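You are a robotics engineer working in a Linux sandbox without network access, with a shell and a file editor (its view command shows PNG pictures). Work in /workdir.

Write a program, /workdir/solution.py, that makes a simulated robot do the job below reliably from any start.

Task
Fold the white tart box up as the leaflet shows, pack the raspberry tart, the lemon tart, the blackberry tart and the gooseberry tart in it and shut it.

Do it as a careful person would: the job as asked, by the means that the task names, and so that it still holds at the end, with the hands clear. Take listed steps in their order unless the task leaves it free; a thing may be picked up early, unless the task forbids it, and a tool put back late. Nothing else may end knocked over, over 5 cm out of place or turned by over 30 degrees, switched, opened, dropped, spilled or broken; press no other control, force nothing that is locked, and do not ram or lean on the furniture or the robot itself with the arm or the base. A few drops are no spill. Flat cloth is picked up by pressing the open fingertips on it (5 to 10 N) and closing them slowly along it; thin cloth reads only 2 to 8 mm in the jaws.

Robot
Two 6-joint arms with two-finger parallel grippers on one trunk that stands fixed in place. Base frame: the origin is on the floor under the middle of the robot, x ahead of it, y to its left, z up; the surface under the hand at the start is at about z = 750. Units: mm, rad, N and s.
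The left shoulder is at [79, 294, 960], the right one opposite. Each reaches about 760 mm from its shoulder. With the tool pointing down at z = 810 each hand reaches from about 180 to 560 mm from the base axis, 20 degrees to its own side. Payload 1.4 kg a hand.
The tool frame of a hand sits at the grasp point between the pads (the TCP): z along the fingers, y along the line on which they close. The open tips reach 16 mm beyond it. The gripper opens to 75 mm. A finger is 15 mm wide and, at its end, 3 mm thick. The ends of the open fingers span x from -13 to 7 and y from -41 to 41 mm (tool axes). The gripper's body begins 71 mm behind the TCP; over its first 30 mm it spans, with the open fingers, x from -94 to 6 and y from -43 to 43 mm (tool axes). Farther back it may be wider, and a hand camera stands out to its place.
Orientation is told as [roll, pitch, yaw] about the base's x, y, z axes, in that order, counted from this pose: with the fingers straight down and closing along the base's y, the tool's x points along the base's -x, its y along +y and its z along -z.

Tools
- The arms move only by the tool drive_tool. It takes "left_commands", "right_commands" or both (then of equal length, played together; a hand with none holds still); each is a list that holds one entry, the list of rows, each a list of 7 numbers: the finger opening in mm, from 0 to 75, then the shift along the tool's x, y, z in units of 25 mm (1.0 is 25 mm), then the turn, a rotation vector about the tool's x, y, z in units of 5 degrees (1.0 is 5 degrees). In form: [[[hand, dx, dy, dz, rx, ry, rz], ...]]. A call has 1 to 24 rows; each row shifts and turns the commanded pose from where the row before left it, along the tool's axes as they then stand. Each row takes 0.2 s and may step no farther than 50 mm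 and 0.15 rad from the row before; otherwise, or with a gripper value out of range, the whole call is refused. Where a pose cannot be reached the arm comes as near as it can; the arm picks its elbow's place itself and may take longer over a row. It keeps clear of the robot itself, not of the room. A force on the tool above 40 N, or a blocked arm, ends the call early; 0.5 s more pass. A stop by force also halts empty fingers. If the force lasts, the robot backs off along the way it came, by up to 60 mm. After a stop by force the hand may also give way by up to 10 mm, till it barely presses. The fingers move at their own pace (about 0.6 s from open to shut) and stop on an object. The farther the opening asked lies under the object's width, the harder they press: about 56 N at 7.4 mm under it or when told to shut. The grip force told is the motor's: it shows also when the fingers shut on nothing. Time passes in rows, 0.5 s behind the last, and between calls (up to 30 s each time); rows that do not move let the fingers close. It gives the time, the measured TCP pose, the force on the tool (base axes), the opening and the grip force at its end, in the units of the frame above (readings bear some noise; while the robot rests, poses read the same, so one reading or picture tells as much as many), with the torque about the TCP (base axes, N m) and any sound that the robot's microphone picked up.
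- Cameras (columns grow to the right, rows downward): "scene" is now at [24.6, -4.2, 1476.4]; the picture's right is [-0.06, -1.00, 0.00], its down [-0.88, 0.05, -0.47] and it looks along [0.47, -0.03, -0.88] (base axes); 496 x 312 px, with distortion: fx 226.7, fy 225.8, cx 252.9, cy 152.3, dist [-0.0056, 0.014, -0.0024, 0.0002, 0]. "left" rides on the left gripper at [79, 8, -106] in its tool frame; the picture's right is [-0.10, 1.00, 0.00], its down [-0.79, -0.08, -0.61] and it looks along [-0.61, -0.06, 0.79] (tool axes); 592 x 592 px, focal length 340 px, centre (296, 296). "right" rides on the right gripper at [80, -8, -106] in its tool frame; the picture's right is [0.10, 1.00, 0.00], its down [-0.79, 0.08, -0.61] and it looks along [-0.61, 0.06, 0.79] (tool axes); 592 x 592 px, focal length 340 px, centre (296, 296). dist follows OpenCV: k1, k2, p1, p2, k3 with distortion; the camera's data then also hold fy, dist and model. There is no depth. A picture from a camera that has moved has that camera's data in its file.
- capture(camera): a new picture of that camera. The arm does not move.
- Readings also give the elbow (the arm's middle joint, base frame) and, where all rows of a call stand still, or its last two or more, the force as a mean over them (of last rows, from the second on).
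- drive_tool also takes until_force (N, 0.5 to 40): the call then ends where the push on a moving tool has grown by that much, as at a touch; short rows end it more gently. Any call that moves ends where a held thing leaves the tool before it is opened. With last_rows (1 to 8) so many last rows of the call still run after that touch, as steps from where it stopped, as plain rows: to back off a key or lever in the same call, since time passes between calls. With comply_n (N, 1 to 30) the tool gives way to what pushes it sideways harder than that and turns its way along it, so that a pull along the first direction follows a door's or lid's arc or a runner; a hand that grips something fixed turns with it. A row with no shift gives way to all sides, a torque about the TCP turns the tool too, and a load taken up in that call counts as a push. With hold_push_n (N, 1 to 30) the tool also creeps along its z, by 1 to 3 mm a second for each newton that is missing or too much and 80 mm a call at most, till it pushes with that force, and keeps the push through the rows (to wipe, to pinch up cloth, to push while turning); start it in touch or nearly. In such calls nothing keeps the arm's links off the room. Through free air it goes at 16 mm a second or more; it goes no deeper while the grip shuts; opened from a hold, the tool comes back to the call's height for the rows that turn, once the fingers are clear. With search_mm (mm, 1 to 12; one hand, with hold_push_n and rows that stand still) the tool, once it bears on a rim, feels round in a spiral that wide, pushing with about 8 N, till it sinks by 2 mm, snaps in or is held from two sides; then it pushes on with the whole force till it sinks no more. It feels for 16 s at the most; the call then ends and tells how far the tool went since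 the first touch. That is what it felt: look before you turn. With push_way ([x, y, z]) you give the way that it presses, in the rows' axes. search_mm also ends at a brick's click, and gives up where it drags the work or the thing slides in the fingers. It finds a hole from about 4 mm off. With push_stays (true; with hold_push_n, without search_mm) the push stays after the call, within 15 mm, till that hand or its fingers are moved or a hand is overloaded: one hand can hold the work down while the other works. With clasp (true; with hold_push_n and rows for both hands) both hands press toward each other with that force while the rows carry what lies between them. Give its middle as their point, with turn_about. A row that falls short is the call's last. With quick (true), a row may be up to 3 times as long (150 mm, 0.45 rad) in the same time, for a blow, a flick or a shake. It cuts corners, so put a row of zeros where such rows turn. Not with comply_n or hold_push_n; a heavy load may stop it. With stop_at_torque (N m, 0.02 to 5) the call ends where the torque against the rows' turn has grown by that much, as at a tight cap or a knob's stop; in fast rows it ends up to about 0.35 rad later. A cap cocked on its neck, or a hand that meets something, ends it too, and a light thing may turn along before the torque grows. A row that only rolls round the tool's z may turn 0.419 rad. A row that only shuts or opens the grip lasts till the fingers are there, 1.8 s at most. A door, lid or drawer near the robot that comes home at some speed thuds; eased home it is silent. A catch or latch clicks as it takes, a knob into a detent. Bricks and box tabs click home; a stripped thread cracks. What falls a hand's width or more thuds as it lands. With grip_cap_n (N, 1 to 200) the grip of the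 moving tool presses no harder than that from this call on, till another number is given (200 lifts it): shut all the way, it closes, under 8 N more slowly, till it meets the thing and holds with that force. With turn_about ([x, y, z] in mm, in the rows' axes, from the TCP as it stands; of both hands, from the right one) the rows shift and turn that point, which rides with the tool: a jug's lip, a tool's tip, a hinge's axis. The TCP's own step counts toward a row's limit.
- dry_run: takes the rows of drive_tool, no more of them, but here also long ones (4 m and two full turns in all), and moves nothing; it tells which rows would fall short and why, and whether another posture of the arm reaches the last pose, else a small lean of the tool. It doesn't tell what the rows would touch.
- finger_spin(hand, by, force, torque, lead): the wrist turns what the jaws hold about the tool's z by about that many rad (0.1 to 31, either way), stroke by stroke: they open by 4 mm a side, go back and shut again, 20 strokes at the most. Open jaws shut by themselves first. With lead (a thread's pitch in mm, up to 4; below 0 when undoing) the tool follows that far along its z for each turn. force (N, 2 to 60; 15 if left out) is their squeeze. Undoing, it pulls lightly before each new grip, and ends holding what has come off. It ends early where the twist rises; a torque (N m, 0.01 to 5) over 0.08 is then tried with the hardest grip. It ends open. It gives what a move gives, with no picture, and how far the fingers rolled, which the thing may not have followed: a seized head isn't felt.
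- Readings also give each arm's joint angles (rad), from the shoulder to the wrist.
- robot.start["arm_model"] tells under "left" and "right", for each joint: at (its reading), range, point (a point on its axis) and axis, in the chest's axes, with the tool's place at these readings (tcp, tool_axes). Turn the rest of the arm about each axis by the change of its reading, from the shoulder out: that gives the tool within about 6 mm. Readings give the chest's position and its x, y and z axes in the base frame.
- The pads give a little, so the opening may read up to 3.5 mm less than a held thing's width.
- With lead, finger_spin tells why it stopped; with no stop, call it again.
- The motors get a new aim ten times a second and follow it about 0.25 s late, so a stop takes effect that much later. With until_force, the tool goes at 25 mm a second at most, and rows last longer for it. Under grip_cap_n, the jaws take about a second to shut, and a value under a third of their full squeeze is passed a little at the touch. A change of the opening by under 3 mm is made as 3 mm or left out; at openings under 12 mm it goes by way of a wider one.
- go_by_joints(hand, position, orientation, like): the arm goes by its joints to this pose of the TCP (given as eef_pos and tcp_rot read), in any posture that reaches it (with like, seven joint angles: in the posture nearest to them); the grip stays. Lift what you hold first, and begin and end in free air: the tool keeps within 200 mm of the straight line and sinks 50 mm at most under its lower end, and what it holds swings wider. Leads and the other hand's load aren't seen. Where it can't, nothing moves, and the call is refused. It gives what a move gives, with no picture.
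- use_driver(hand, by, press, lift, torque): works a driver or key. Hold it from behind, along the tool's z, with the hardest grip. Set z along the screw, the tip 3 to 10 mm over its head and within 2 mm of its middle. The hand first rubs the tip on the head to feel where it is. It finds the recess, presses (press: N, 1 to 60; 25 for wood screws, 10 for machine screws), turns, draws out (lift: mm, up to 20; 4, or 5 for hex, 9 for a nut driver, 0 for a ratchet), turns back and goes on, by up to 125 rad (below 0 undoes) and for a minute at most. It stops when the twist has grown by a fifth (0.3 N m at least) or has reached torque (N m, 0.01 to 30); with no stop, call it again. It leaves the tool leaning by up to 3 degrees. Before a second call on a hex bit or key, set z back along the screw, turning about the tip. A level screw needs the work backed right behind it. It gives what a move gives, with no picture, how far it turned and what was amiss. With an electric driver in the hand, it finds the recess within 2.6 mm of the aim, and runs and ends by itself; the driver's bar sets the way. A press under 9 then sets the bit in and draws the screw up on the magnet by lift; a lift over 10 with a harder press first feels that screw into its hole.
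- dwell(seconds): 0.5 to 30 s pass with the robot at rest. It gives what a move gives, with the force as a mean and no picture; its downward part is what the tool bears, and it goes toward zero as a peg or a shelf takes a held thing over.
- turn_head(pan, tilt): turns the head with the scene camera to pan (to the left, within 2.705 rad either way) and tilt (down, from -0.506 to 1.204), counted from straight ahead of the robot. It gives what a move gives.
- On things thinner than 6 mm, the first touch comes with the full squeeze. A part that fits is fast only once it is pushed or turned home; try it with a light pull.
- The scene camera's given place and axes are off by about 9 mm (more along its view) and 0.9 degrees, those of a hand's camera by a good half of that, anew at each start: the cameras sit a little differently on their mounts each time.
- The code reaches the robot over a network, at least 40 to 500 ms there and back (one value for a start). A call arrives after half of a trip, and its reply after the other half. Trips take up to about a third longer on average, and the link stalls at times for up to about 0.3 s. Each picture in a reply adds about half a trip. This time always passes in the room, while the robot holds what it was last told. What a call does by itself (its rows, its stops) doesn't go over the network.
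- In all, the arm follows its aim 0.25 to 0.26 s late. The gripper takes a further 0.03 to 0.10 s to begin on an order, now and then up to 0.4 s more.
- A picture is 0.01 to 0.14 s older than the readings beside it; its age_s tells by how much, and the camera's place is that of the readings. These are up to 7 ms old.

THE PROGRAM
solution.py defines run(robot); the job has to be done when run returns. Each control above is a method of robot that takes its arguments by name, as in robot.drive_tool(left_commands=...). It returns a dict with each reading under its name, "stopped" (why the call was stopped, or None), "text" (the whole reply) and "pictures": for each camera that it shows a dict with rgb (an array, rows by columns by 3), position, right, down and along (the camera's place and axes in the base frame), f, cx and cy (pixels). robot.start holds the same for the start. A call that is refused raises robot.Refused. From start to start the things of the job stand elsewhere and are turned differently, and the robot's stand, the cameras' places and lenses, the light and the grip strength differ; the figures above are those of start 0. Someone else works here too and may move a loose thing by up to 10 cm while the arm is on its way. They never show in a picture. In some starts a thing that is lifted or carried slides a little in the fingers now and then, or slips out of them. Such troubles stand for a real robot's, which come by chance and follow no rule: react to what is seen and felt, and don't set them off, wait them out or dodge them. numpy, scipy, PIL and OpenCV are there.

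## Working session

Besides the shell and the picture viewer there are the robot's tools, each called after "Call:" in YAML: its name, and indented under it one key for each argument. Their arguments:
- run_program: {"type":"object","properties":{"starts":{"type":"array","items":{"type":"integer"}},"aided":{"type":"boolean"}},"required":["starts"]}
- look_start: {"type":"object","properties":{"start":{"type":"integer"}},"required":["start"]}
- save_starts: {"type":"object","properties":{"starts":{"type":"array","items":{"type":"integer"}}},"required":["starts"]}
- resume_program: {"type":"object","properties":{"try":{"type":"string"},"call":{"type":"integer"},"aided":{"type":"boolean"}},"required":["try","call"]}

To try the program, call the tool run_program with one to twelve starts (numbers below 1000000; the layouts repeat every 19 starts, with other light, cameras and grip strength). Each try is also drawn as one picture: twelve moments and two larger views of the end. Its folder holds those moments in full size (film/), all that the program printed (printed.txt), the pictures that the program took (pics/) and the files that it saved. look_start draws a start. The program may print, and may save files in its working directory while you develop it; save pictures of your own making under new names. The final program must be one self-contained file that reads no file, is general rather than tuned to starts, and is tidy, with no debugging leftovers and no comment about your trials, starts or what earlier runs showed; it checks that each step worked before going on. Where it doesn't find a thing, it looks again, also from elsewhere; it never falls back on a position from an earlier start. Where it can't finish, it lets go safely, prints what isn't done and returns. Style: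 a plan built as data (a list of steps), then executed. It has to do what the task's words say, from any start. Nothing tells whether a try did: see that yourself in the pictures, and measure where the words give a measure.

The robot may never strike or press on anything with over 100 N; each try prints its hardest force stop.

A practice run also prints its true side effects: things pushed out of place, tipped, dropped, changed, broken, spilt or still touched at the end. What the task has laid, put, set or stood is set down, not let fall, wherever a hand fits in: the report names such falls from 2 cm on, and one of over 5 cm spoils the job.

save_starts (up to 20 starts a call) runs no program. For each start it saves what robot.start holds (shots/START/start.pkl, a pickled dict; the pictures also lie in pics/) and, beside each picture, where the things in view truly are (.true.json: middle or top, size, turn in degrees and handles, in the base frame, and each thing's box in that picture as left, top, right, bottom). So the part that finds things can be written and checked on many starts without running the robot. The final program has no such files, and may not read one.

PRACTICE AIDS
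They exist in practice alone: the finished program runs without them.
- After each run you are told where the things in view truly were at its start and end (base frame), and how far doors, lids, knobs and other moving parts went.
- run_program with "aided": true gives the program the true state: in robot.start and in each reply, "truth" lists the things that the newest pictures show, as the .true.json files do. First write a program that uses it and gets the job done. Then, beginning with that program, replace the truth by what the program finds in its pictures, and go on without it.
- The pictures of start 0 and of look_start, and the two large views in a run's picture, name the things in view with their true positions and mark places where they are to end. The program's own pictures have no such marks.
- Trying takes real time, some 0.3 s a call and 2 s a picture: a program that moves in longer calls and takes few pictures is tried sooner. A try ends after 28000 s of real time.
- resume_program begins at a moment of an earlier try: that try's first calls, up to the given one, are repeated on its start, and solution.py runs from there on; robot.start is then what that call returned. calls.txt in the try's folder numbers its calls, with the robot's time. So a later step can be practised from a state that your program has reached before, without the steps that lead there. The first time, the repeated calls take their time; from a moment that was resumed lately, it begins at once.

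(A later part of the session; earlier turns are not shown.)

View /workdir/v/a.png

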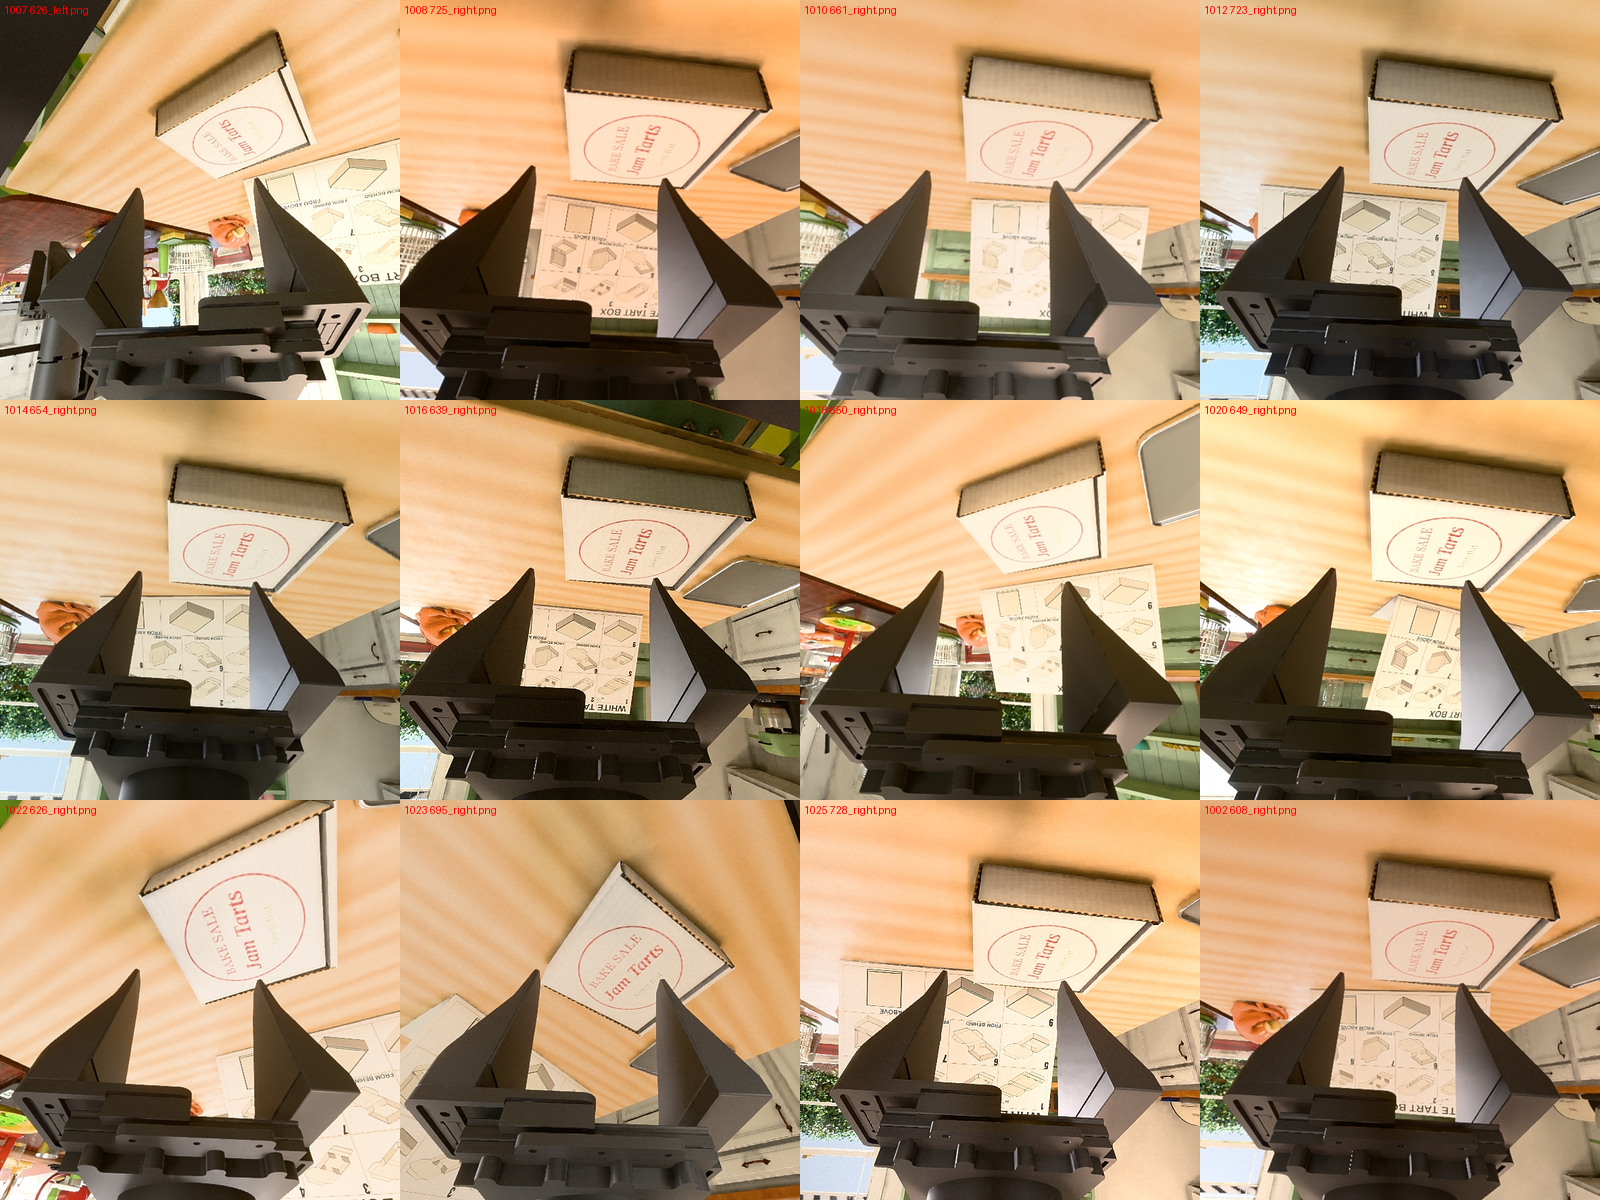

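View /workdir/v/b.png

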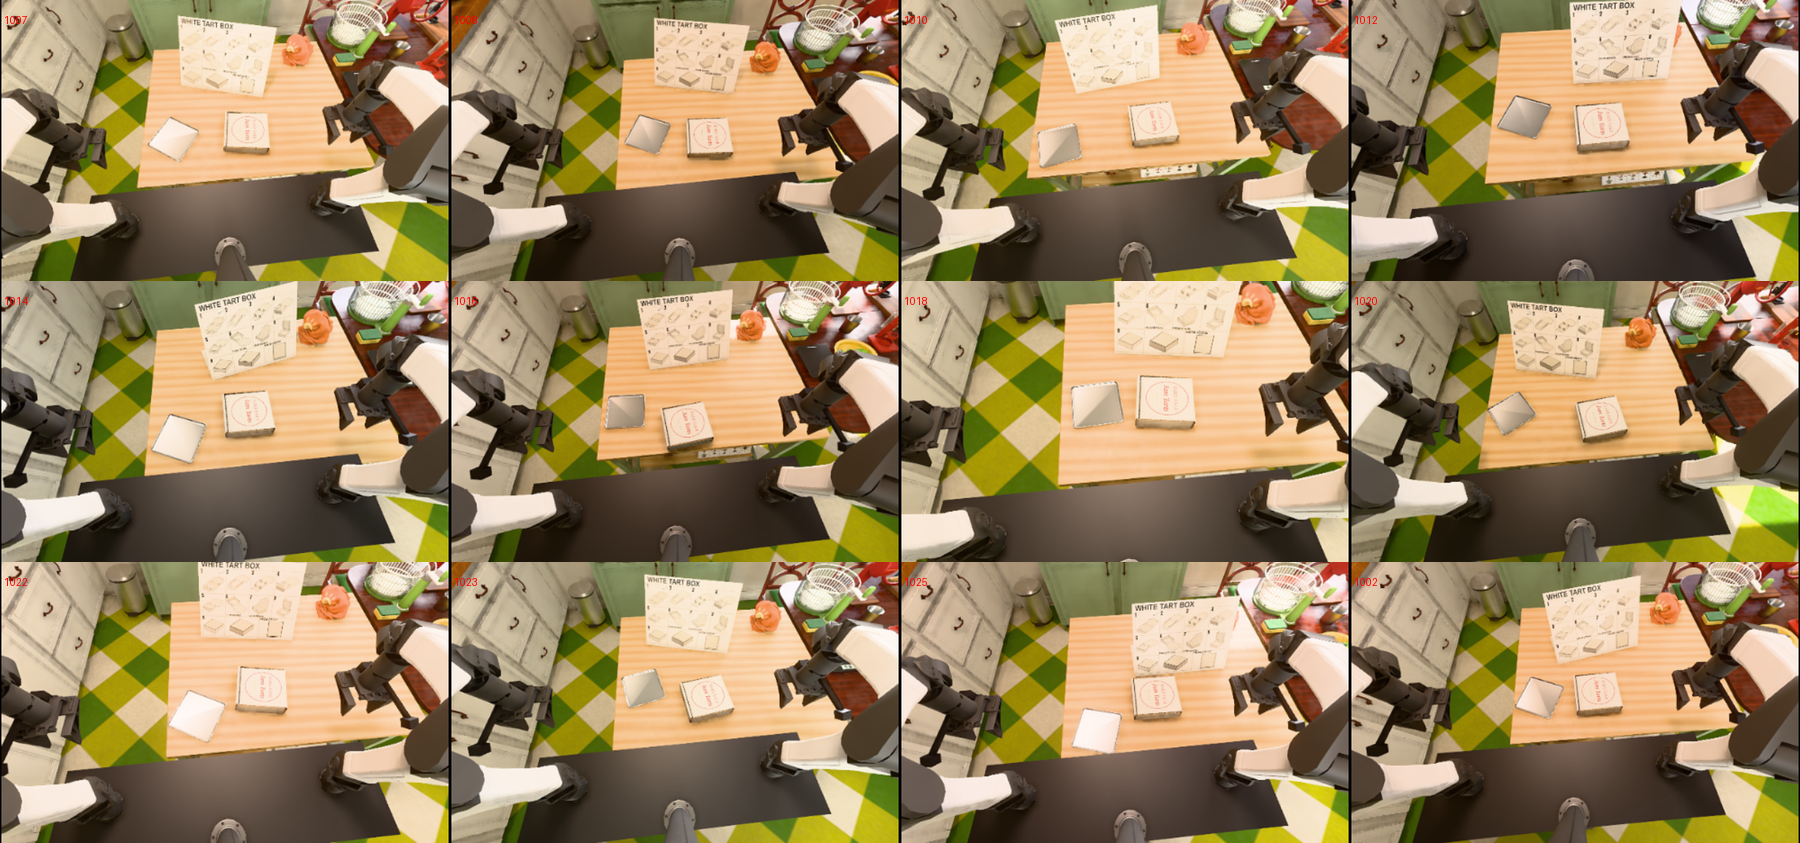

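Call:
run_program:
  starts: [1009,1011,1013,1015,1017,1019,1024,2014,2021,2027,2033,2043]

```text
start 1009: the program ran to its end; ended at 1438 s after 553 calls; force stops 0; side effects: none; picture: runs/134_start1009/film.png
truly, at the start (base frame, mm): white tart box middle [430.0, -143.0, 751.0], turned 162.0 degrees; raspberry tart middle [474.0, 174.0, 763.0], turned 87.0 degrees; white tart box inside top [429.0, -145.0, 753.0], turned 162.0 degrees; lemon tart middle [478.0, 260.0, 763.0], turned 87.0 degrees; blackberry tart middle [388.0, 179.0, 763.0], turned 87.0 degrees; gooseberry tart middle [392.0, 265.0, 763.0], turned 87.0 degrees; white tart box right side middle [324.0, -110.0, 751.0], turned to 0.0 degrees (shut 90.0, open 0.0); white tart box right front ear middle [359.0, 2.0, 751.0], turned to -0.0 degrees (shut 90.0, open 0.0); small baking sheet middle [433.0, 219.0, 755.0], turned 87.0 degrees; white tart box right back ear middle [289.0, -220.0, 751.0], turned to 0.0 degrees (shut 90.0, open 0.0); white tart box front wall middle [465.0, -32.0, 751.0], turned to -0.0 degrees (shut 90.0, open 0.0); white tart box back wall middle [395.0, -254.0, 751.0], turned to -0.0 degrees (shut 90.0, open 0.0); white tart box wall top middle [473.0, -6.0, 751.0], turned to -0.0 degrees (shut 90.0, open 0.0); white tart box inner wall middle [481.0, 20.0, 751.0], turned to 0.0 degrees (shut 90.0, open 0.0); white tart box left side middle [536.0, -177.0, 751.0], turned to 0.0 degrees (shut 90.0, open 0.0); white tart box right lid wing middle [264.0, -333.0, 751.0], turned to 0.0 degrees (shut 90.0, open 0.0)
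truly, at the end (base frame, mm): white tart box middle [363.0, -101.0, 751.0], turned 180.0 degrees; raspberry tart middle [395.0, -139.0, 762.0], turned 87.0 degrees; white tart box inside top [363.0, -103.0, 753.0], turned 180.0 degrees; lemon tart middle [332.0, -146.0, 762.0], turned 103.0 degrees; blackberry tart middle [394.0, -72.0, 762.0], turned 72.0 degrees; gooseberry tart middle [330.0, -67.0, 762.0], turned 102.0 degrees; white tart box right back ear middle [304.0, -189.0, 776.0], turned to 89.5 degrees (shut 90.0, open 0.0); white tart box back wall middle [363.0, -194.0, 776.0], turned to 87.6 degrees (shut 90.0, open 0.0); small baking sheet middle [433.0, 219.0, 755.0], turned 87.0 degrees; white tart box left back ear middle [422.0, -190.0, 776.0], turned to 89.4 degrees (shut 90.0, open 0.0); white tart box right lid wing middle [284.0, -105.0, 778.0], turned to 98.5 degrees (shut 90.0, open 0.0); white tart box right side middle [277.0, -100.0, 776.0], turned to 90.7 degrees (shut 90.0, open 0.0); white tart box lid middle [363.0, -108.0, 797.0], turned to 94.6 degrees (shut 90.0, open 0.0); white tart box left lid wing middle [443.0, -106.0, 778.0], turned to 98.3 degrees (shut 90.0, open 0.0); white tart box left side middle [450.0, -102.0, 776.0], turned to 89.9 degrees (shut 90.0, open 0.0); white tart box wall top middle [364.0, -12.0, 801.0], turned to 80.3 degrees (shut 90.0, open 0.0)
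truly, parts that move: white tart box right side turns from 90 (shut) to 0 (open) degrees: 0 at the start, 0 to 148.9 on the way, 90.7 at the end; white tart box right front ear turns from 90 (shut) to 0 (open) degrees: -0 at the start, -30.8 to 138.5 on the way, 89.6 at the end; white tart box right back ear turns from 90 (shut) to 0 (open) degrees: 0 at the start, -31.4 to 148.8 on the way, 89.5 at the end; white tart box front wall turns from 90 (shut) to 0 (open) degrees: -0 at the start, -1.1 to 90.5 on the way, 89.5 at the end; white tart box back wall turns from 90 (shut) to 0 (open) degrees: -0 at the start, -2.2 to 90.5 on the way, 87.6 at the end; white tart box wall top turns from 90 (shut) to 0 (open) degrees: -0 at the start, -0.1 to 103.2 on the way, 80.3 at the end; white tart box inner wall turns from 90 (shut) to 0 (open) degrees: 0 at the start, 0 to 110.5 on the way, 98.7 at the end; white tart box left side turns from 90 (shut) to 0 (open) degrees: 0 at the start, 0 to 149.8 on the way, 89.9 at the end
fold the flap in: the box is not where it should be
The box is folded, packed and shut.

start 1011: the program ran to its end; ended at 1499 s after 553 calls; force stops 0; side effects: none; picture: runs/134_start1011/film.png
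truly, at the start (base frame, mm): white tart box middle [391.0, -58.0, 751.0], turned -170.0 degrees; raspberry tart middle [521.0, 241.0, 763.0], turned 82.0 degrees; white tart box inside top [391.0, -60.0, 753.0], turned -170.0 degrees; lemon tart middle [533.0, 326.0, 763.0], turned 82.0 degrees; blackberry tart middle [436.0, 253.0, 763.0], turned 82.0 degrees; gooseberry tart middle [447.0, 338.0, 763.0], turned 82.0 degrees; white tart box right front ear middle [261.0, 38.0, 751.0], turned to -0.0 degrees (shut 90.0, open 0.0); white tart box right side middle [282.0, -77.0, 751.0], turned to 0.0 degrees (shut 90.0, open 0.0); white tart box front wall middle [371.0, 57.0, 751.0], turned to -0.0 degrees (shut 90.0, open 0.0); white tart box wall top middle [366.0, 84.0, 751.0], turned to -0.0 degrees (shut 90.0, open 0.0); white tart box inner wall middle [361.0, 111.0, 751.0], turned to 0.0 degrees (shut 90.0, open 0.0); white tart box right back ear middle [302.0, -191.0, 751.0], turned to 0.0 degrees (shut 90.0, open 0.0); small baking sheet middle [484.0, 290.0, 755.0], turned 82.0 degrees; white tart box back wall middle [411.0, -172.0, 751.0], turned to -0.0 degrees (shut 90.0, open 0.0); white tart box left front ear middle [480.0, 77.0, 751.0], turned to -0.0 degrees (shut 90.0, open 0.0); white tart box left side middle [500.0, -38.0, 751.0], turned to 0.0 degrees (shut 90.0, open 0.0)
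truly, at the end (base frame, mm): white tart box middle [421.0, -142.0, 751.0], turned 167.0 degrees; raspberry tart middle [444.0, -193.0, 762.0], turned 82.0 degrees; white tart box inside top [421.0, -144.0, 753.0], turned 167.0 degrees; lemon tart middle [383.0, -181.0, 762.0], turned 83.0 degrees; blackberry tart middle [463.0, -121.0, 762.0], turned 80.0 degrees; gooseberry tart middle [392.0, -106.0, 762.0], turned -23.0 degrees; white tart box right back ear middle [343.0, -215.0, 776.0], turned to 89.4 degrees (shut 90.0, open 0.0); white tart box back wall middle [400.0, -232.0, 776.0], turned to 87.5 degrees (shut 90.0, open 0.0); white tart box left back ear middle [457.0, -242.0, 775.0], turned to 89.5 degrees (shut 90.0, open 0.0); small baking sheet middle [484.0, 290.0, 755.0], turned 82.0 degrees; white tart box right lid wing middle [342.0, -128.0, 780.0], turned to 96.3 degrees (shut 90.0, open 0.0); white tart box lid middle [419.0, -149.0, 799.0], turned to 93.4 degrees (shut 90.0, open 0.0); white tart box right side middle [337.0, -122.0, 776.0], turned to 90.1 degrees (shut 90.0, open 0.0); white tart box left lid wing middle [497.0, -164.0, 780.0], turned to 99.6 degrees (shut 90.0, open 0.0); white tart box left side middle [504.0, -162.0, 776.0], turned to 91.4 degrees (shut 90.0, open 0.0); white tart box wall top middle [441.0, -56.0, 801.0], turned to 80.1 degrees (shut 90.0, open 0.0)
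truly, parts that move: white tart box right front ear turns from 90 (shut) to 0 (open) degrees: -0 at the start, -27.8 to 139.3 on the way, 89.6 at the end; white tart box right side turns from 90 (shut) to 0 (open) degrees: 0 at the start, 0 to 147.7 on the way, 90.1 at the end; white tart box front wall turns from 90 (shut) to 0 (open) degrees: -0 at the start, -2.3 to 90.5 on the way, 89.5 at the end; white tart box wall top turns from 90 (shut) to 0 (open) degrees: -0 at the start, -0.2 to 115.6 on the way, 80.1 at the end; white tart box inner wall turns from 90 (shut) to 0 (open) degrees: 0 at the start, 0 to 108.5 on the way, 98.9 at the end; white tart box right back ear turns from 90 (shut) to 0 (open) degrees: 0 at the start, -27.8 to 148.3 on the way, 89.4 at the end; white tart box back wall turns from 90 (shut) to 0 (open) degrees: -0 at the start, -3.1 to 90.5 on the way, 87.5 at the end; white tart box left front ear turns from 90 (shut) to 0 (open) degrees: -0 at the start, -39.2 to 140.1 on the way, 89.6 at the end
The box is folded, packed and shut.

start 1013: the program ran to its end; ended at 1423 s after 553 calls; force stops 0; side effects: none; picture: runs/134_start1013/film.png
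truly, at the start (base frame, mm): white tart box middle [445.0, -288.0, 751.0], turned 155.0 degrees; raspberry tart middle [396.0, 62.0, 763.0], turned -78.0 degrees; white tart box inside top [444.0, -290.0, 753.0], turned 155.0 degrees; lemon tart middle [414.0, -23.0, 763.0], turned -78.0 degrees; blackberry tart middle [480.0, 79.0, 763.0], turned -78.0 degrees; gooseberry tart middle [498.0, -5.0, 763.0], turned -78.0 degrees; white tart box right side middle [344.0, -241.0, 751.0], turned to 0.0 degrees (shut 90.0, open 0.0); white tart box right front ear middle [394.0, -135.0, 751.0], turned to -0.0 degrees (shut 90.0, open 0.0); white tart box right back ear middle [295.0, -346.0, 751.0], turned to 0.0 degrees (shut 90.0, open 0.0); white tart box front wall middle [494.0, -183.0, 751.0], turned to -0.0 degrees (shut 90.0, open 0.0); white tart box wall top middle [506.0, -157.0, 751.0], turned to -0.0 degrees (shut 90.0, open 0.0); white tart box back wall middle [396.0, -394.0, 751.0], turned to -0.0 degrees (shut 90.0, open 0.0); white tart box inner wall middle [517.0, -133.0, 751.0], turned to 0.0 degrees (shut 90.0, open 0.0); white tart box left side middle [546.0, -335.0, 751.0], turned to 0.0 degrees (shut 90.0, open 0.0); white tart box right lid wing middle [256.0, -454.0, 751.0], turned to 0.0 degrees (shut 90.0, open 0.0); white tart box left front ear middle [595.0, -229.0, 751.0], turned to -0.0 degrees (shut 90.0, open 0.0)
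truly, at the end (base frame, mm): white tart box middle [444.0, -195.0, 751.0], turned 170.0 degrees; white tart box inside top [444.0, -196.0, 753.0], turned 170.0 degrees; gooseberry tart middle [415.0, -165.0, 762.0], turned -90.0 degrees; white tart box right back ear middle [371.0, -272.0, 775.0], turned to 89.5 degrees (shut 90.0, open 0.0); white tart box back wall middle [428.0, -286.0, 776.0], turned to 87.6 degrees (shut 90.0, open 0.0); white tart box right lid wing middle [365.0, -185.0, 778.0], turned to 96.8 degrees (shut 90.0, open 0.0); white tart box right side middle [359.0, -180.0, 776.0], turned to 91.5 degrees (shut 90.0, open 0.0); white tart box left back ear middle [486.0, -292.0, 776.0], turned to 89.5 degrees (shut 90.0, open 0.0); white tart box lid middle [443.0, -202.0, 798.0], turned to 94.3 degrees (shut 90.0, open 0.0); white tart box left lid wing middle [521.0, -213.0, 779.0], turned to 99.2 degrees (shut 90.0, open 0.0); white tart box right front ear middle [403.0, -98.0, 775.0], turned to 89.6 degrees (shut 90.0, open 0.0); white tart box left side middle [529.0, -209.0, 776.0], turned to 90.8 degrees (shut 90.0, open 0.0); white tart box wall top middle [459.0, -108.0, 801.0], turned to 80.6 degrees (shut 90.0, open 0.0); white tart box lid flap middle [458.0, -116.0, 775.0], turned to 85.4 degrees (shut 90.0, open 0.0); white tart box inner wall middle [458.0, -111.0, 777.0], turned to 98.4 degrees (shut 90.0, open 0.0); white tart box front wall middle [460.0, -104.0, 776.0], turned to 89.5 degrees (shut 90.0, open 0.0)
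truly, parts that move: white tart box right side turns from 90 (shut) to 0 (open) degrees: 0 at the start, 0 to 148.5 on the way, 91.5 at the end; white tart box right front ear turns from 90 (shut) to 0 (open) degrees: -0 at the start, -28.9 to 139.2 on the way, 89.6 at the end; white tart box right back ear turns from 90 (shut) to 0 (open) degrees: 0 at the start, -29.5 to 148.4 on the way, 89.5 at the end; white tart box front wall turns from 90 (shut) to 0 (open) degrees: -0 at the start, -1.4 to 90.5 on the way, 89.5 at the end; white tart box wall top turns from 90 (shut) to 0 (open) degrees: -0 at the start, -0.2 to 109.6 on the way, 80.6 at the end; white tart box back wall turns from 90 (shut) to 0 (open) degrees: -0 at the start, -2.1 to 91.2 on the way, 87.6 at the end; white tart box inner wall turns from 90 (shut) to 0 (open) degrees: 0 at the start, 0 to 110.4 on the way, 98.4 at the end; white tart box left side turns from 90 (shut) to 0 (open) degrees: 0 at the start, 0 to 150.8 on the way, 90.8 at the end
The box is folded, packed and shut.

start 1015: the program ran to its end; ended at 1747 s after 647 calls; force stops 1, the hardest at 40 N; side effects: none; picture: runs/134_start1015/film.png
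truly, at the start (base frame, mm): white tart box middle [319.0, -92.0, 751.0], turned -150.0 degrees; raspberry tart middle [418.0, 313.0, 763.0], turned -164.0 degrees; white tart box inside top [320.0, -94.0, 753.0], turned -150.0 degrees; lemon tart middle [335.0, 289.0, 763.0], turned -164.0 degrees; blackberry tart middle [442.0, 230.0, 763.0], turned -164.0 degrees; gooseberry tart middle [359.0, 206.0, 763.0], turned -164.0 degrees; white tart box front wall middle [261.0, 8.0, 751.0], turned to -0.0 degrees (shut 90.0, open 0.0); white tart box wall top middle [247.0, 33.0, 751.0], turned to -0.0 degrees (shut 90.0, open 0.0); white tart box inner wall middle [234.0, 56.0, 751.0], turned to 0.0 degrees (shut 90.0, open 0.0); small baking sheet middle [388.0, 260.0, 755.0], turned -164.0 degrees; white tart box right front ear middle [164.0, -46.0, 751.0], turned to -0.0 degrees (shut 90.0, open 0.0); white tart box left front ear middle [357.0, 65.0, 751.0], turned to -0.0 degrees (shut 90.0, open 0.0); white tart box right side middle [223.0, -148.0, 751.0], turned to 0.0 degrees (shut 90.0, open 0.0); white tart box left side middle [416.0, -37.0, 751.0], turned to 0.0 degrees (shut 90.0, open 0.0); white tart box back wall middle [377.0, -193.0, 751.0], turned to -0.0 degrees (shut 90.0, open 0.0); white tart box right back ear middle [281.0, -248.0, 751.0], turned to 0.0 degrees (shut 90.0, open 0.0)
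truly, at the end (base frame, mm): white tart box middle [425.0, -125.0, 751.0], turned 176.0 degrees; raspberry tart middle [460.0, -163.0, 762.0], turned 142.0 degrees; white tart box inside top [425.0, -126.0, 753.0], turned 176.0 degrees; lemon tart middle [395.0, -166.0, 762.0], turned -160.0 degrees; blackberry tart middle [465.0, -99.0, 762.0], turned 168.0 degrees; gooseberry tart middle [394.0, -91.0, 762.0], turned 152.0 degrees; white tart box right back ear middle [359.0, -208.0, 776.0], turned to 89.5 degrees (shut 90.0, open 0.0); small baking sheet middle [394.0, 258.0, 755.0], turned -163.0 degrees; white tart box back wall middle [418.0, -217.0, 776.0], turned to 87.5 degrees (shut 90.0, open 0.0); white tart box right lid wing middle [345.0, -123.0, 780.0], turned to 98.1 degrees (shut 90.0, open 0.0); white tart box right side middle [339.0, -118.0, 776.0], turned to 90.6 degrees (shut 90.0, open 0.0); white tart box left back ear middle [476.0, -217.0, 775.0], turned to 89.5 degrees (shut 90.0, open 0.0); white tart box lid middle [424.0, -132.0, 799.0], turned to 93.7 degrees (shut 90.0, open 0.0); white tart box left lid wing middle [504.0, -135.0, 779.0], turned to 97.1 degrees (shut 90.0, open 0.0); white tart box left side middle [511.0, -131.0, 776.0], turned to 91.1 degrees (shut 90.0, open 0.0); white tart box right front ear middle [375.0, -32.0, 776.0], turned to 89.6 degrees (shut 90.0, open 0.0)
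truly, parts that move: white tart box front wall turns from 90 (shut) to 0 (open) degrees: -0 at the start, -2.2 to 90.6 on the way, 89.5 at the end; white tart box wall top turns from 90 (shut) to 0 (open) degrees: -0 at the start, -0.2 to 115 on the way, 80.8 at the end; white tart box inner wall turns from 90 (shut) to 0 (open) degrees: 0 at the start, 0 to 108.5 on the way, 98.3 at the end; white tart box right front ear turns from 90 (shut) to 0 (open) degrees: -0 at the start, -27.8 to 139.1 on the way, 89.6 at the end; white tart box left front ear turns from 90 (shut) to 0 (open) degrees: -0 at the start, -40.4 to 140.1 on the way, 89.6 at the end; white tart box right side turns from 90 (shut) to 0 (open) degrees: 0 at the start, 0 to 147.8 on the way, 90.6 at the end; white tart box left side turns from 90 (shut) to 0 (open) degrees: 0 at the start, 0 to 151.1 on the way, 91.1 at the end; white tart box back wall turns from 90 (shut) to 0 (open) degrees: -0 at the start, -2.8 to 90.6 on the way, 87.5 at the end
stand the other side up: stopped in row 1 (right hand): the force on the tool passed its limit at 40 N (the readings are from after the stop); the commanded pose is now the measured one
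fold the flap in: the box is not where it should be
pack the raspberry tart: stopped in row 14 (left hand): the held thing left the tool; the commanded pose is now the measured one
pack the raspberry tart: the raspberry tart is not where it should be
The box is folded, packed and shut.

start 1017: the program ran to its end; ended at 1646 s after 586 calls; force stops 0; side effects: none; picture: runs/134_start1017/film.png
truly, at the start (base frame, mm): white tart box middle [380.0, -71.0, 751.0], turned 178.0 degrees; raspberry tart middle [383.0, 229.0, 763.0], turned -15.0 degrees; white tart box inside top [380.0, -73.0, 753.0], turned 178.0 degrees; lemon tart middle [466.0, 207.0, 763.0], turned -15.0 degrees; blackberry tart middle [405.0, 312.0, 763.0], turned -15.0 degrees; gooseberry tart middle [488.0, 290.0, 763.0], turned -15.0 degrees; white tart box right side middle [269.0, -67.0, 751.0], turned to 0.0 degrees (shut 90.0, open 0.0); white tart box right front ear middle [273.0, 50.0, 751.0], turned to -0.0 degrees (shut 90.0, open 0.0); small baking sheet middle [435.0, 260.0, 755.0], turned -15.0 degrees; white tart box right back ear middle [264.0, -183.0, 751.0], turned to 0.0 degrees (shut 90.0, open 0.0); white tart box front wall middle [384.0, 45.0, 751.0], turned to -0.0 degrees (shut 90.0, open 0.0); white tart box inner wall middle [386.0, 100.0, 751.0], turned to 0.0 degrees (shut 90.0, open 0.0); white tart box wall top middle [385.0, 73.0, 751.0], turned to -0.0 degrees (shut 90.0, open 0.0); white tart box back wall middle [375.0, -188.0, 751.0], turned to -0.0 degrees (shut 90.0, open 0.0); white tart box left side middle [491.0, -76.0, 751.0], turned to 0.0 degrees (shut 90.0, open 0.0); white tart box right lid wing middle [270.0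, -298.0, 751.0], turned to 0.0 degrees (shut 90.0, open 0.0)
truly, at the end (base frame, mm): white tart box middle [426.0, -164.0, 751.0], turned 170.0 degrees; raspberry tart middle [453.0, -209.0, 762.0], turned -107.0 degrees; white tart box inside top [426.0, -165.0, 753.0], turned 170.0 degrees; lemon tart middle [388.0, -195.0, 762.0], turned 14.0 degrees; blackberry tart middle [466.0, -140.0, 762.0], turned -29.0 degrees; gooseberry tart middle [396.0, -141.0, 762.0], turned -60.0 degrees; white tart box right back ear middle [353.0, -240.0, 775.0], turned to 89.5 degrees (shut 90.0, open 0.0); white tart box back wall middle [409.0, -255.0, 776.0], turned to 87.6 degrees (shut 90.0, open 0.0); small baking sheet middle [435.0, 260.0, 755.0], turned -15.0 degrees; white tart box right lid wing middle [347.0, -153.0, 779.0], turned to 97.4 degrees (shut 90.0, open 0.0); white tart box right side middle [342.0, -148.0, 776.0], turned to 91.5 degrees (shut 90.0, open 0.0); white tart box left back ear middle [468.0, -261.0, 775.0], turned to 89.5 degrees (shut 90.0, open 0.0); white tart box lid middle [425.0, -171.0, 798.0], turned to 93.9 degrees (shut 90.0, open 0.0); white tart box left lid wing middle [503.0, -182.0, 779.0], turned to 98.0 degrees (shut 90.0, open 0.0); white tart box left side middle [511.0, -179.0, 776.0], turned to 91.3 degrees (shut 90.0, open 0.0); white tart box wall top middle [442.0, -77.0, 801.0], turned to 80.6 degrees (shut 90.0, open 0.0)
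truly, parts that move: white tart box right side turns from 90 (shut) to 0 (open) degrees: 0 at the start, 0 to 148.5 on the way, 91.5 at the end; white tart box right front ear turns from 90 (shut) to 0 (open) degrees: -0 at the start, -28.9 to 138.1 on the way, 89.6 at the end; white tart box right back ear turns from 90 (shut) to 0 (open) degrees: 0 at the start, -29.5 to 149.2 on the way, 89.5 at the end; white tart box front wall turns from 90 (shut) to 0 (open) degrees: -0 at the start, -2 to 90.5 on the way, 89.5 at the end; white tart box inner wall turns from 90 (shut) to 0 (open) degrees: 0 at the start, 0 to 108.4 on the way, 98.4 at the end; white tart box wall top turns from 90 (shut) to 0 (open) degrees: -0 at the start, -0.2 to 114.6 on the way, 80.6 at the end; white tart box back wall turns from 90 (shut) to 0 (open) degrees: -0 at the start, -2.5 to 90.5 on the way, 87.6 at the end; white tart box left side turns from 90 (shut) to 0 (open) degrees: 0 at the start, 0 to 150.9 on the way, 91.3 at the end
fold the flap in: the box is not where it should be
pack the gooseberry tart: the gooseberry tart has moved
The box is folded, packed and shut.

start 1019: the program ran to its end; ended at 1568 s after 593 calls; force stops 0; side effects: tart lemon broken; picture: runs/134_start1019/film.png
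truly, at the start (base frame, mm): white tart box middle [417.0, -142.0, 751.0], turned 159.0 degrees; raspberry tart middle [462.0, 158.0, 763.0], turned 96.0 degrees; white tart box inside top [416.0, -143.0, 753.0], turned 159.0 degrees; lemon tart middle [453.0, 244.0, 763.0], turned 96.0 degrees; blackberry tart middle [376.0, 149.0, 763.0], turned 96.0 degrees; gooseberry tart middle [367.0, 235.0, 763.0], turned 96.0 degrees; white tart box right side middle [313.0, -102.0, 751.0], turned to 0.0 degrees (shut 90.0, open 0.0); white tart box right front ear middle [355.0, 8.0, 751.0], turned to -0.0 degrees (shut 90.0, open 0.0); small baking sheet middle [414.0, 197.0, 755.0], turned 96.0 degrees; white tart box right back ear middle [272.0, -210.0, 751.0], turned to 0.0 degrees (shut 90.0, open 0.0); white tart box front wall middle [459.0, -33.0, 751.0], turned to -0.0 degrees (shut 90.0, open 0.0); white tart box wall top middle [469.0, -7.0, 751.0], turned to -0.0 degrees (shut 90.0, open 0.0); white tart box inner wall middle [478.0, 19.0, 751.0], turned to 0.0 degrees (shut 90.0, open 0.0); white tart box back wall middle [376.0, -250.0, 751.0], turned to -0.0 degrees (shut 90.0, open 0.0); white tart box right lid wing middle [240.0, -321.0, 751.0], turned to 0.0 degrees (shut 90.0, open 0.0); white tart box left side middle [521.0, -181.0, 751.0], turned to 0.0 degrees (shut 90.0, open 0.0)
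truly, at the end (base frame, mm): white tart box middle [422.0, -154.0, 751.0], turned 179.0 degrees; raspberry tart middle [463.0, -180.0, 762.0], turned 107.0 degrees; white tart box inside top [422.0, -155.0, 753.0], turned 179.0 degrees; lemon tart middle [390.0, -192.0, 762.0], turned 105.0 degrees; blackberry tart middle [454.0, -120.0, 762.0], turned 88.0 degrees; gooseberry tart middle [389.0, -132.0, 762.0], turned 91.0 degrees; white tart box right back ear middle [361.0, -241.0, 776.0], turned to 89.6 degrees (shut 90.0, open 0.0); white tart box back wall middle [421.0, -246.0, 776.0], turned to 87.6 degrees (shut 90.0, open 0.0); small baking sheet middle [414.0, 197.0, 755.0], turned 96.0 degrees; white tart box right lid wing middle [343.0, -157.0, 779.0], turned to 97.9 degrees (shut 90.0, open 0.0); white tart box right side middle [336.0, -152.0, 776.0], turned to 89.5 degrees (shut 90.0, open 0.0); white tart box left back ear middle [479.0, -243.0, 776.0], turned to 89.5 degrees (shut 90.0, open 0.0); white tart box lid middle [422.0, -161.0, 798.0], turned to 94.1 degrees (shut 90.0, open 0.0); white tart box right front ear middle [366.0, -64.0, 776.0], turned to 89.6 degrees (shut 90.0, open 0.0); white tart box left lid wing middle [501.0, -160.0, 779.0], turned to 98.3 degrees (shut 90.0, open 0.0); white tart box left side middle [508.0, -155.0, 776.0], turned to 90.8 degrees (shut 90.0, open 0.0)
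truly, parts that move: white tart box right side turns from 90 (shut) to 0 (open) degrees: 0 at the start, 0 to 148.1 on the way, 89.5 at the end; white tart box right front ear turns from 90 (shut) to 0 (open) degrees: -0 at the start, -27.8 to 139.1 on the way, 89.6 at the end; white tart box right back ear turns from 90 (shut) to 0 (open) degrees: 0 at the start, -27.8 to 149.6 on the way, 89.6 at the end; white tart box front wall turns from 90 (shut) to 0 (open) degrees: -0 at the start, -2.3 to 90.6 on the way, 89.5 at the end; white tart box wall top turns from 90 (shut) to 0 (open) degrees: -0 at the start, -0.2 to 114.6 on the way, 80.9 at the end; white tart box inner wall turns from 90 (shut) to 0 (open) degrees: 0 at the start, 0 to 108.9 on the way, 98.1 at the end; white tart box back wall turns from 90 (shut) to 0 (open) degrees: -0 at the start, -2.2 to 90.5 on the way, 87.6 at the end; white tart box right lid wing turns from 90 (shut) to 0 (open) degrees: 0 at the start, 0 to 167.2 on the way, 97.9 at the end
pack the blackberry tart: stopped in row 19 (right hand): the held thing left the tool; the commanded pose is now the measured one
The box is folded, packed and shut.

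start 1024: the program ran to its end; ended at 1666 s after 592 calls; force stops 0; side effects: none; picture: runs/134_start1024/film.png
truly, at the start (base frame, mm): white tart box middle [457.0, -79.0, 751.0], turned -172.0 degrees; raspberry tart middle [543.0, 308.0, 763.0], turned -175.0 degrees; white tart box inside top [457.0, -81.0, 753.0], turned -172.0 degrees; lemon tart middle [458.0, 300.0, 763.0], turned -175.0 degrees; blackberry tart middle [551.0, 222.0, 763.0], turned -175.0 degrees; gooseberry tart middle [465.0, 215.0, 763.0], turned -175.0 degrees; white tart box right side middle [347.0, -95.0, 751.0], turned to 0.0 degrees (shut 90.0, open 0.0); white tart box right front ear middle [330.0, 21.0, 751.0], turned to -0.0 degrees (shut 90.0, open 0.0); white tart box right back ear middle [364.0, -210.0, 751.0], turned to 0.0 degrees (shut 90.0, open 0.0); white tart box front wall middle [440.0, 36.0, 751.0], turned to -0.0 degrees (shut 90.0, open 0.0); white tart box wall top middle [436.0, 64.0, 751.0], turned to -0.0 degrees (shut 90.0, open 0.0); white tart box back wall middle [474.0, -194.0, 751.0], turned to -0.0 degrees (shut 90.0, open 0.0); white tart box inner wall middle [432.0, 91.0, 751.0], turned to 0.0 degrees (shut 90.0, open 0.0); white tart box left side middle [567.0, -63.0, 751.0], turned to 0.0 degrees (shut 90.0, open 0.0); white tart box right lid wing middle [391.0, -322.0, 751.0], turned to 0.0 degrees (shut 90.0, open 0.0); white tart box left front ear middle [550.0, 53.0, 751.0], turned to -0.0 degrees (shut 90.0, open 0.0)
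truly, at the end (base frame, mm): white tart box middle [391.0, -92.0, 751.0], turned 178.0 degrees; raspberry tart middle [424.0, -130.0, 762.0], turned -173.0 degrees; white tart box inside top [391.0, -94.0, 753.0], turned 178.0 degrees; lemon tart middle [357.0, -128.0, 762.0], turned 172.0 degrees; blackberry tart middle [423.0, -64.0, 762.0], turned -172.0 degrees; gooseberry tart middle [360.0, -62.0, 762.0], turned -173.0 degrees; white tart box right back ear middle [330.0, -179.0, 776.0], turned to 89.5 degrees (shut 90.0, open 0.0); white tart box back wall middle [388.0, -185.0, 776.0], turned to 87.6 degrees (shut 90.0, open 0.0); small baking sheet middle [504.0, 261.0, 755.0], turned -175.0 degrees; white tart box left back ear middle [447.0, -183.0, 776.0], turned to 89.5 degrees (shut 90.0, open 0.0); white tart box right lid wing middle [312.0, -94.0, 779.0], turned to 97.9 degrees (shut 90.0, open 0.0); white tart box right side middle [305.0, -89.0, 776.0], turned to 90.6 degrees (shut 90.0, open 0.0); white tart box lid middle [391.0, -99.0, 798.0], turned to 94.0 degrees (shut 90.0, open 0.0); white tart box left lid wing middle [470.0, -99.0, 779.0], turned to 100.0 degrees (shut 90.0, open 0.0); white tart box left side middle [478.0, -95.0, 776.0], turned to 90.6 degrees (shut 90.0, open 0.0); white tart box right front ear middle [337.0, -2.0, 776.0], turned to 89.6 degrees (shut 90.0, open 0.0)
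truly, parts that move: white tart box right side turns from 90 (shut) to 0 (open) degrees: 0 at the start, 0 to 147.7 on the way, 90.6 at the end; white tart box right front ear turns from 90 (shut) to 0 (open) degrees: -0 at the start, -27.8 to 139.6 on the way, 89.6 at the end; white tart box right back ear turns from 90 (shut) to 0 (open) degrees: 0 at the start, -27.8 to 148.6 on the way, 89.5 at the end; white tart box front wall turns from 90 (shut) to 0 (open) degrees: -0 at the start, -3.7 to 90.5 on the way, 89.5 at the end; white tart box wall top turns from 90 (shut) to 0 (open) degrees: -0 at the start, -0.2 to 103.5 on the way, 79.8 at the end; white tart box back wall turns from 90 (shut) to 0 (open) degrees: -0 at the start, -3.1 to 90.5 on the way, 87.6 at the end; white tart box inner wall turns from 90 (shut) to 0 (open) degrees: 0 at the start, 0 to 110.3 on the way, 99.3 at the end; white tart box left side turns from 90 (shut) to 0 (open) degrees: 0 at the start, 0 to 150.5 on the way, 90.6 at the end
The box is folded, packed and shut.

start 2014: the program ran to its end; ended at 1645 s after 590 calls; force stops 0; side effects: none; picture: runs/134_start2014/film.png
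truly, at the start (base frame, mm): white tart box middle [444.0, -156.0, 751.0], turned 166.0 degrees; raspberry tart middle [341.0, 183.0, 763.0], turned -32.0 degrees; white tart box inside top [444.0, -158.0, 753.0], turned 166.0 degrees; lemon tart middle [415.0, 138.0, 763.0], turned -32.0 degrees; blackberry tart middle [386.0, 256.0, 763.0], turned -32.0 degrees; gooseberry tart middle [460.0, 211.0, 763.0], turned -32.0 degrees; small baking sheet middle [401.0, 197.0, 755.0], turned -32.0 degrees; white tart box right side middle [336.0, -129.0, 751.0], turned to 0.0 degrees (shut 90.0, open 0.0); white tart box right front ear middle [365.0, -16.0, 751.0], turned to -0.0 degrees (shut 90.0, open 0.0); white tart box right back ear middle [309.0, -242.0, 751.0], turned to 0.0 degrees (shut 90.0, open 0.0); white tart box front wall middle [472.0, -44.0, 751.0], turned to -0.0 degrees (shut 90.0, open 0.0); white tart box back wall middle [416.0, -269.0, 751.0], turned to -0.0 degrees (shut 90.0, open 0.0); white tart box wall top middle [479.0, -17.0, 751.0], turned to -0.0 degrees (shut 90.0, open 0.0); white tart box inner wall middle [486.0, 10.0, 751.0], turned to 0.0 degrees (shut 90.0, open 0.0); white tart box right lid wing middle [290.0, -356.0, 751.0], turned to 0.0 degrees (shut 90.0, open 0.0); white tart box left side middle [552.0, -183.0, 751.0], turned to 0.0 degrees (shut 90.0, open 0.0)
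truly, at the end (base frame, mm): white tart box middle [412.0, -109.0, 751.0], turned 170.0 degrees; raspberry tart middle [441.0, -158.0, 762.0], turned 0.0 degrees; white tart box inside top [411.0, -111.0, 753.0], turned 170.0 degrees; lemon tart middle [368.0, -137.0, 762.0], turned -34.0 degrees; blackberry tart middle [448.0, -79.0, 762.0], turned -18.0 degrees; gooseberry tart middle [383.0, -74.0, 762.0], turned -124.0 degrees; white tart box right back ear middle [338.0, -185.0, 776.0], turned to 89.6 degrees (shut 90.0, open 0.0); white tart box back wall middle [395.0, -200.0, 776.0], turned to 87.6 degrees (shut 90.0, open 0.0); small baking sheet middle [399.0, 197.0, 755.0], turned -32.0 degrees; white tart box left back ear middle [453.0, -207.0, 775.0], turned to 89.5 degrees (shut 90.0, open 0.0); white tart box right lid wing middle [333.0, -99.0, 778.0], turned to 97.1 degrees (shut 90.0, open 0.0); white tart box right side middle [327.0, -93.0, 776.0], turned to 89.6 degrees (shut 90.0, open 0.0); white tart box lid middle [411.0, -116.0, 797.0], turned to 94.6 degrees (shut 90.0, open 0.0); white tart box left lid wing middle [489.0, -128.0, 778.0], turned to 98.7 degrees (shut 90.0, open 0.0); white tart box left side middle [496.0, -124.0, 776.0], turned to 91.1 degrees (shut 90.0, open 0.0); white tart box right front ear middle [371.0, -12.0, 776.0], turned to 89.6 degrees (shut 90.0, open 0.0)
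truly, parts that move: white tart box right side turns from 90 (shut) to 0 (open) degrees: 0 at the start, 0 to 148.5 on the way, 89.6 at the end; white tart box right front ear turns from 90 (shut) to 0 (open) degrees: -0 at the start, -29 to 139.5 on the way, 89.6 at the end; white tart box right back ear turns from 90 (shut) to 0 (open) degrees: 0 at the start, -29.6 to 149.6 on the way, 89.6 at the end; white tart box front wall turns from 90 (shut) to 0 (open) degrees: -0 at the start, -1.1 to 90.6 on the way, 89.5 at the end; white tart box back wall turns from 90 (shut) to 0 (open) degrees: -0 at the start, -2.1 to 90.5 on the way, 87.6 at the end; white tart box wall top turns from 90 (shut) to 0 (open) degrees: -0 at the start, -0.2 to 113.6 on the way, 79.9 at the end; white tart box inner wall turns from 90 (shut) to 0 (open) degrees: 0 at the start, 0 to 110.4 on the way, 99.1 at the end; white tart box right lid wing turns from 90 (shut) to 0 (open) degrees: 0 at the start, 0 to 163.2 on the way, 97.1 at the end
pack the raspberry tart: stopped in row 1 (right hand): the held thing left the tool; the commanded pose is now the measured one
The box is folded, packed and shut.

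start 2021: the program ran to its end; ended at 1465 s after 563 calls; force stops 0; side effects: tart gooseberry broken; picture: runs/134_start2021/film.png
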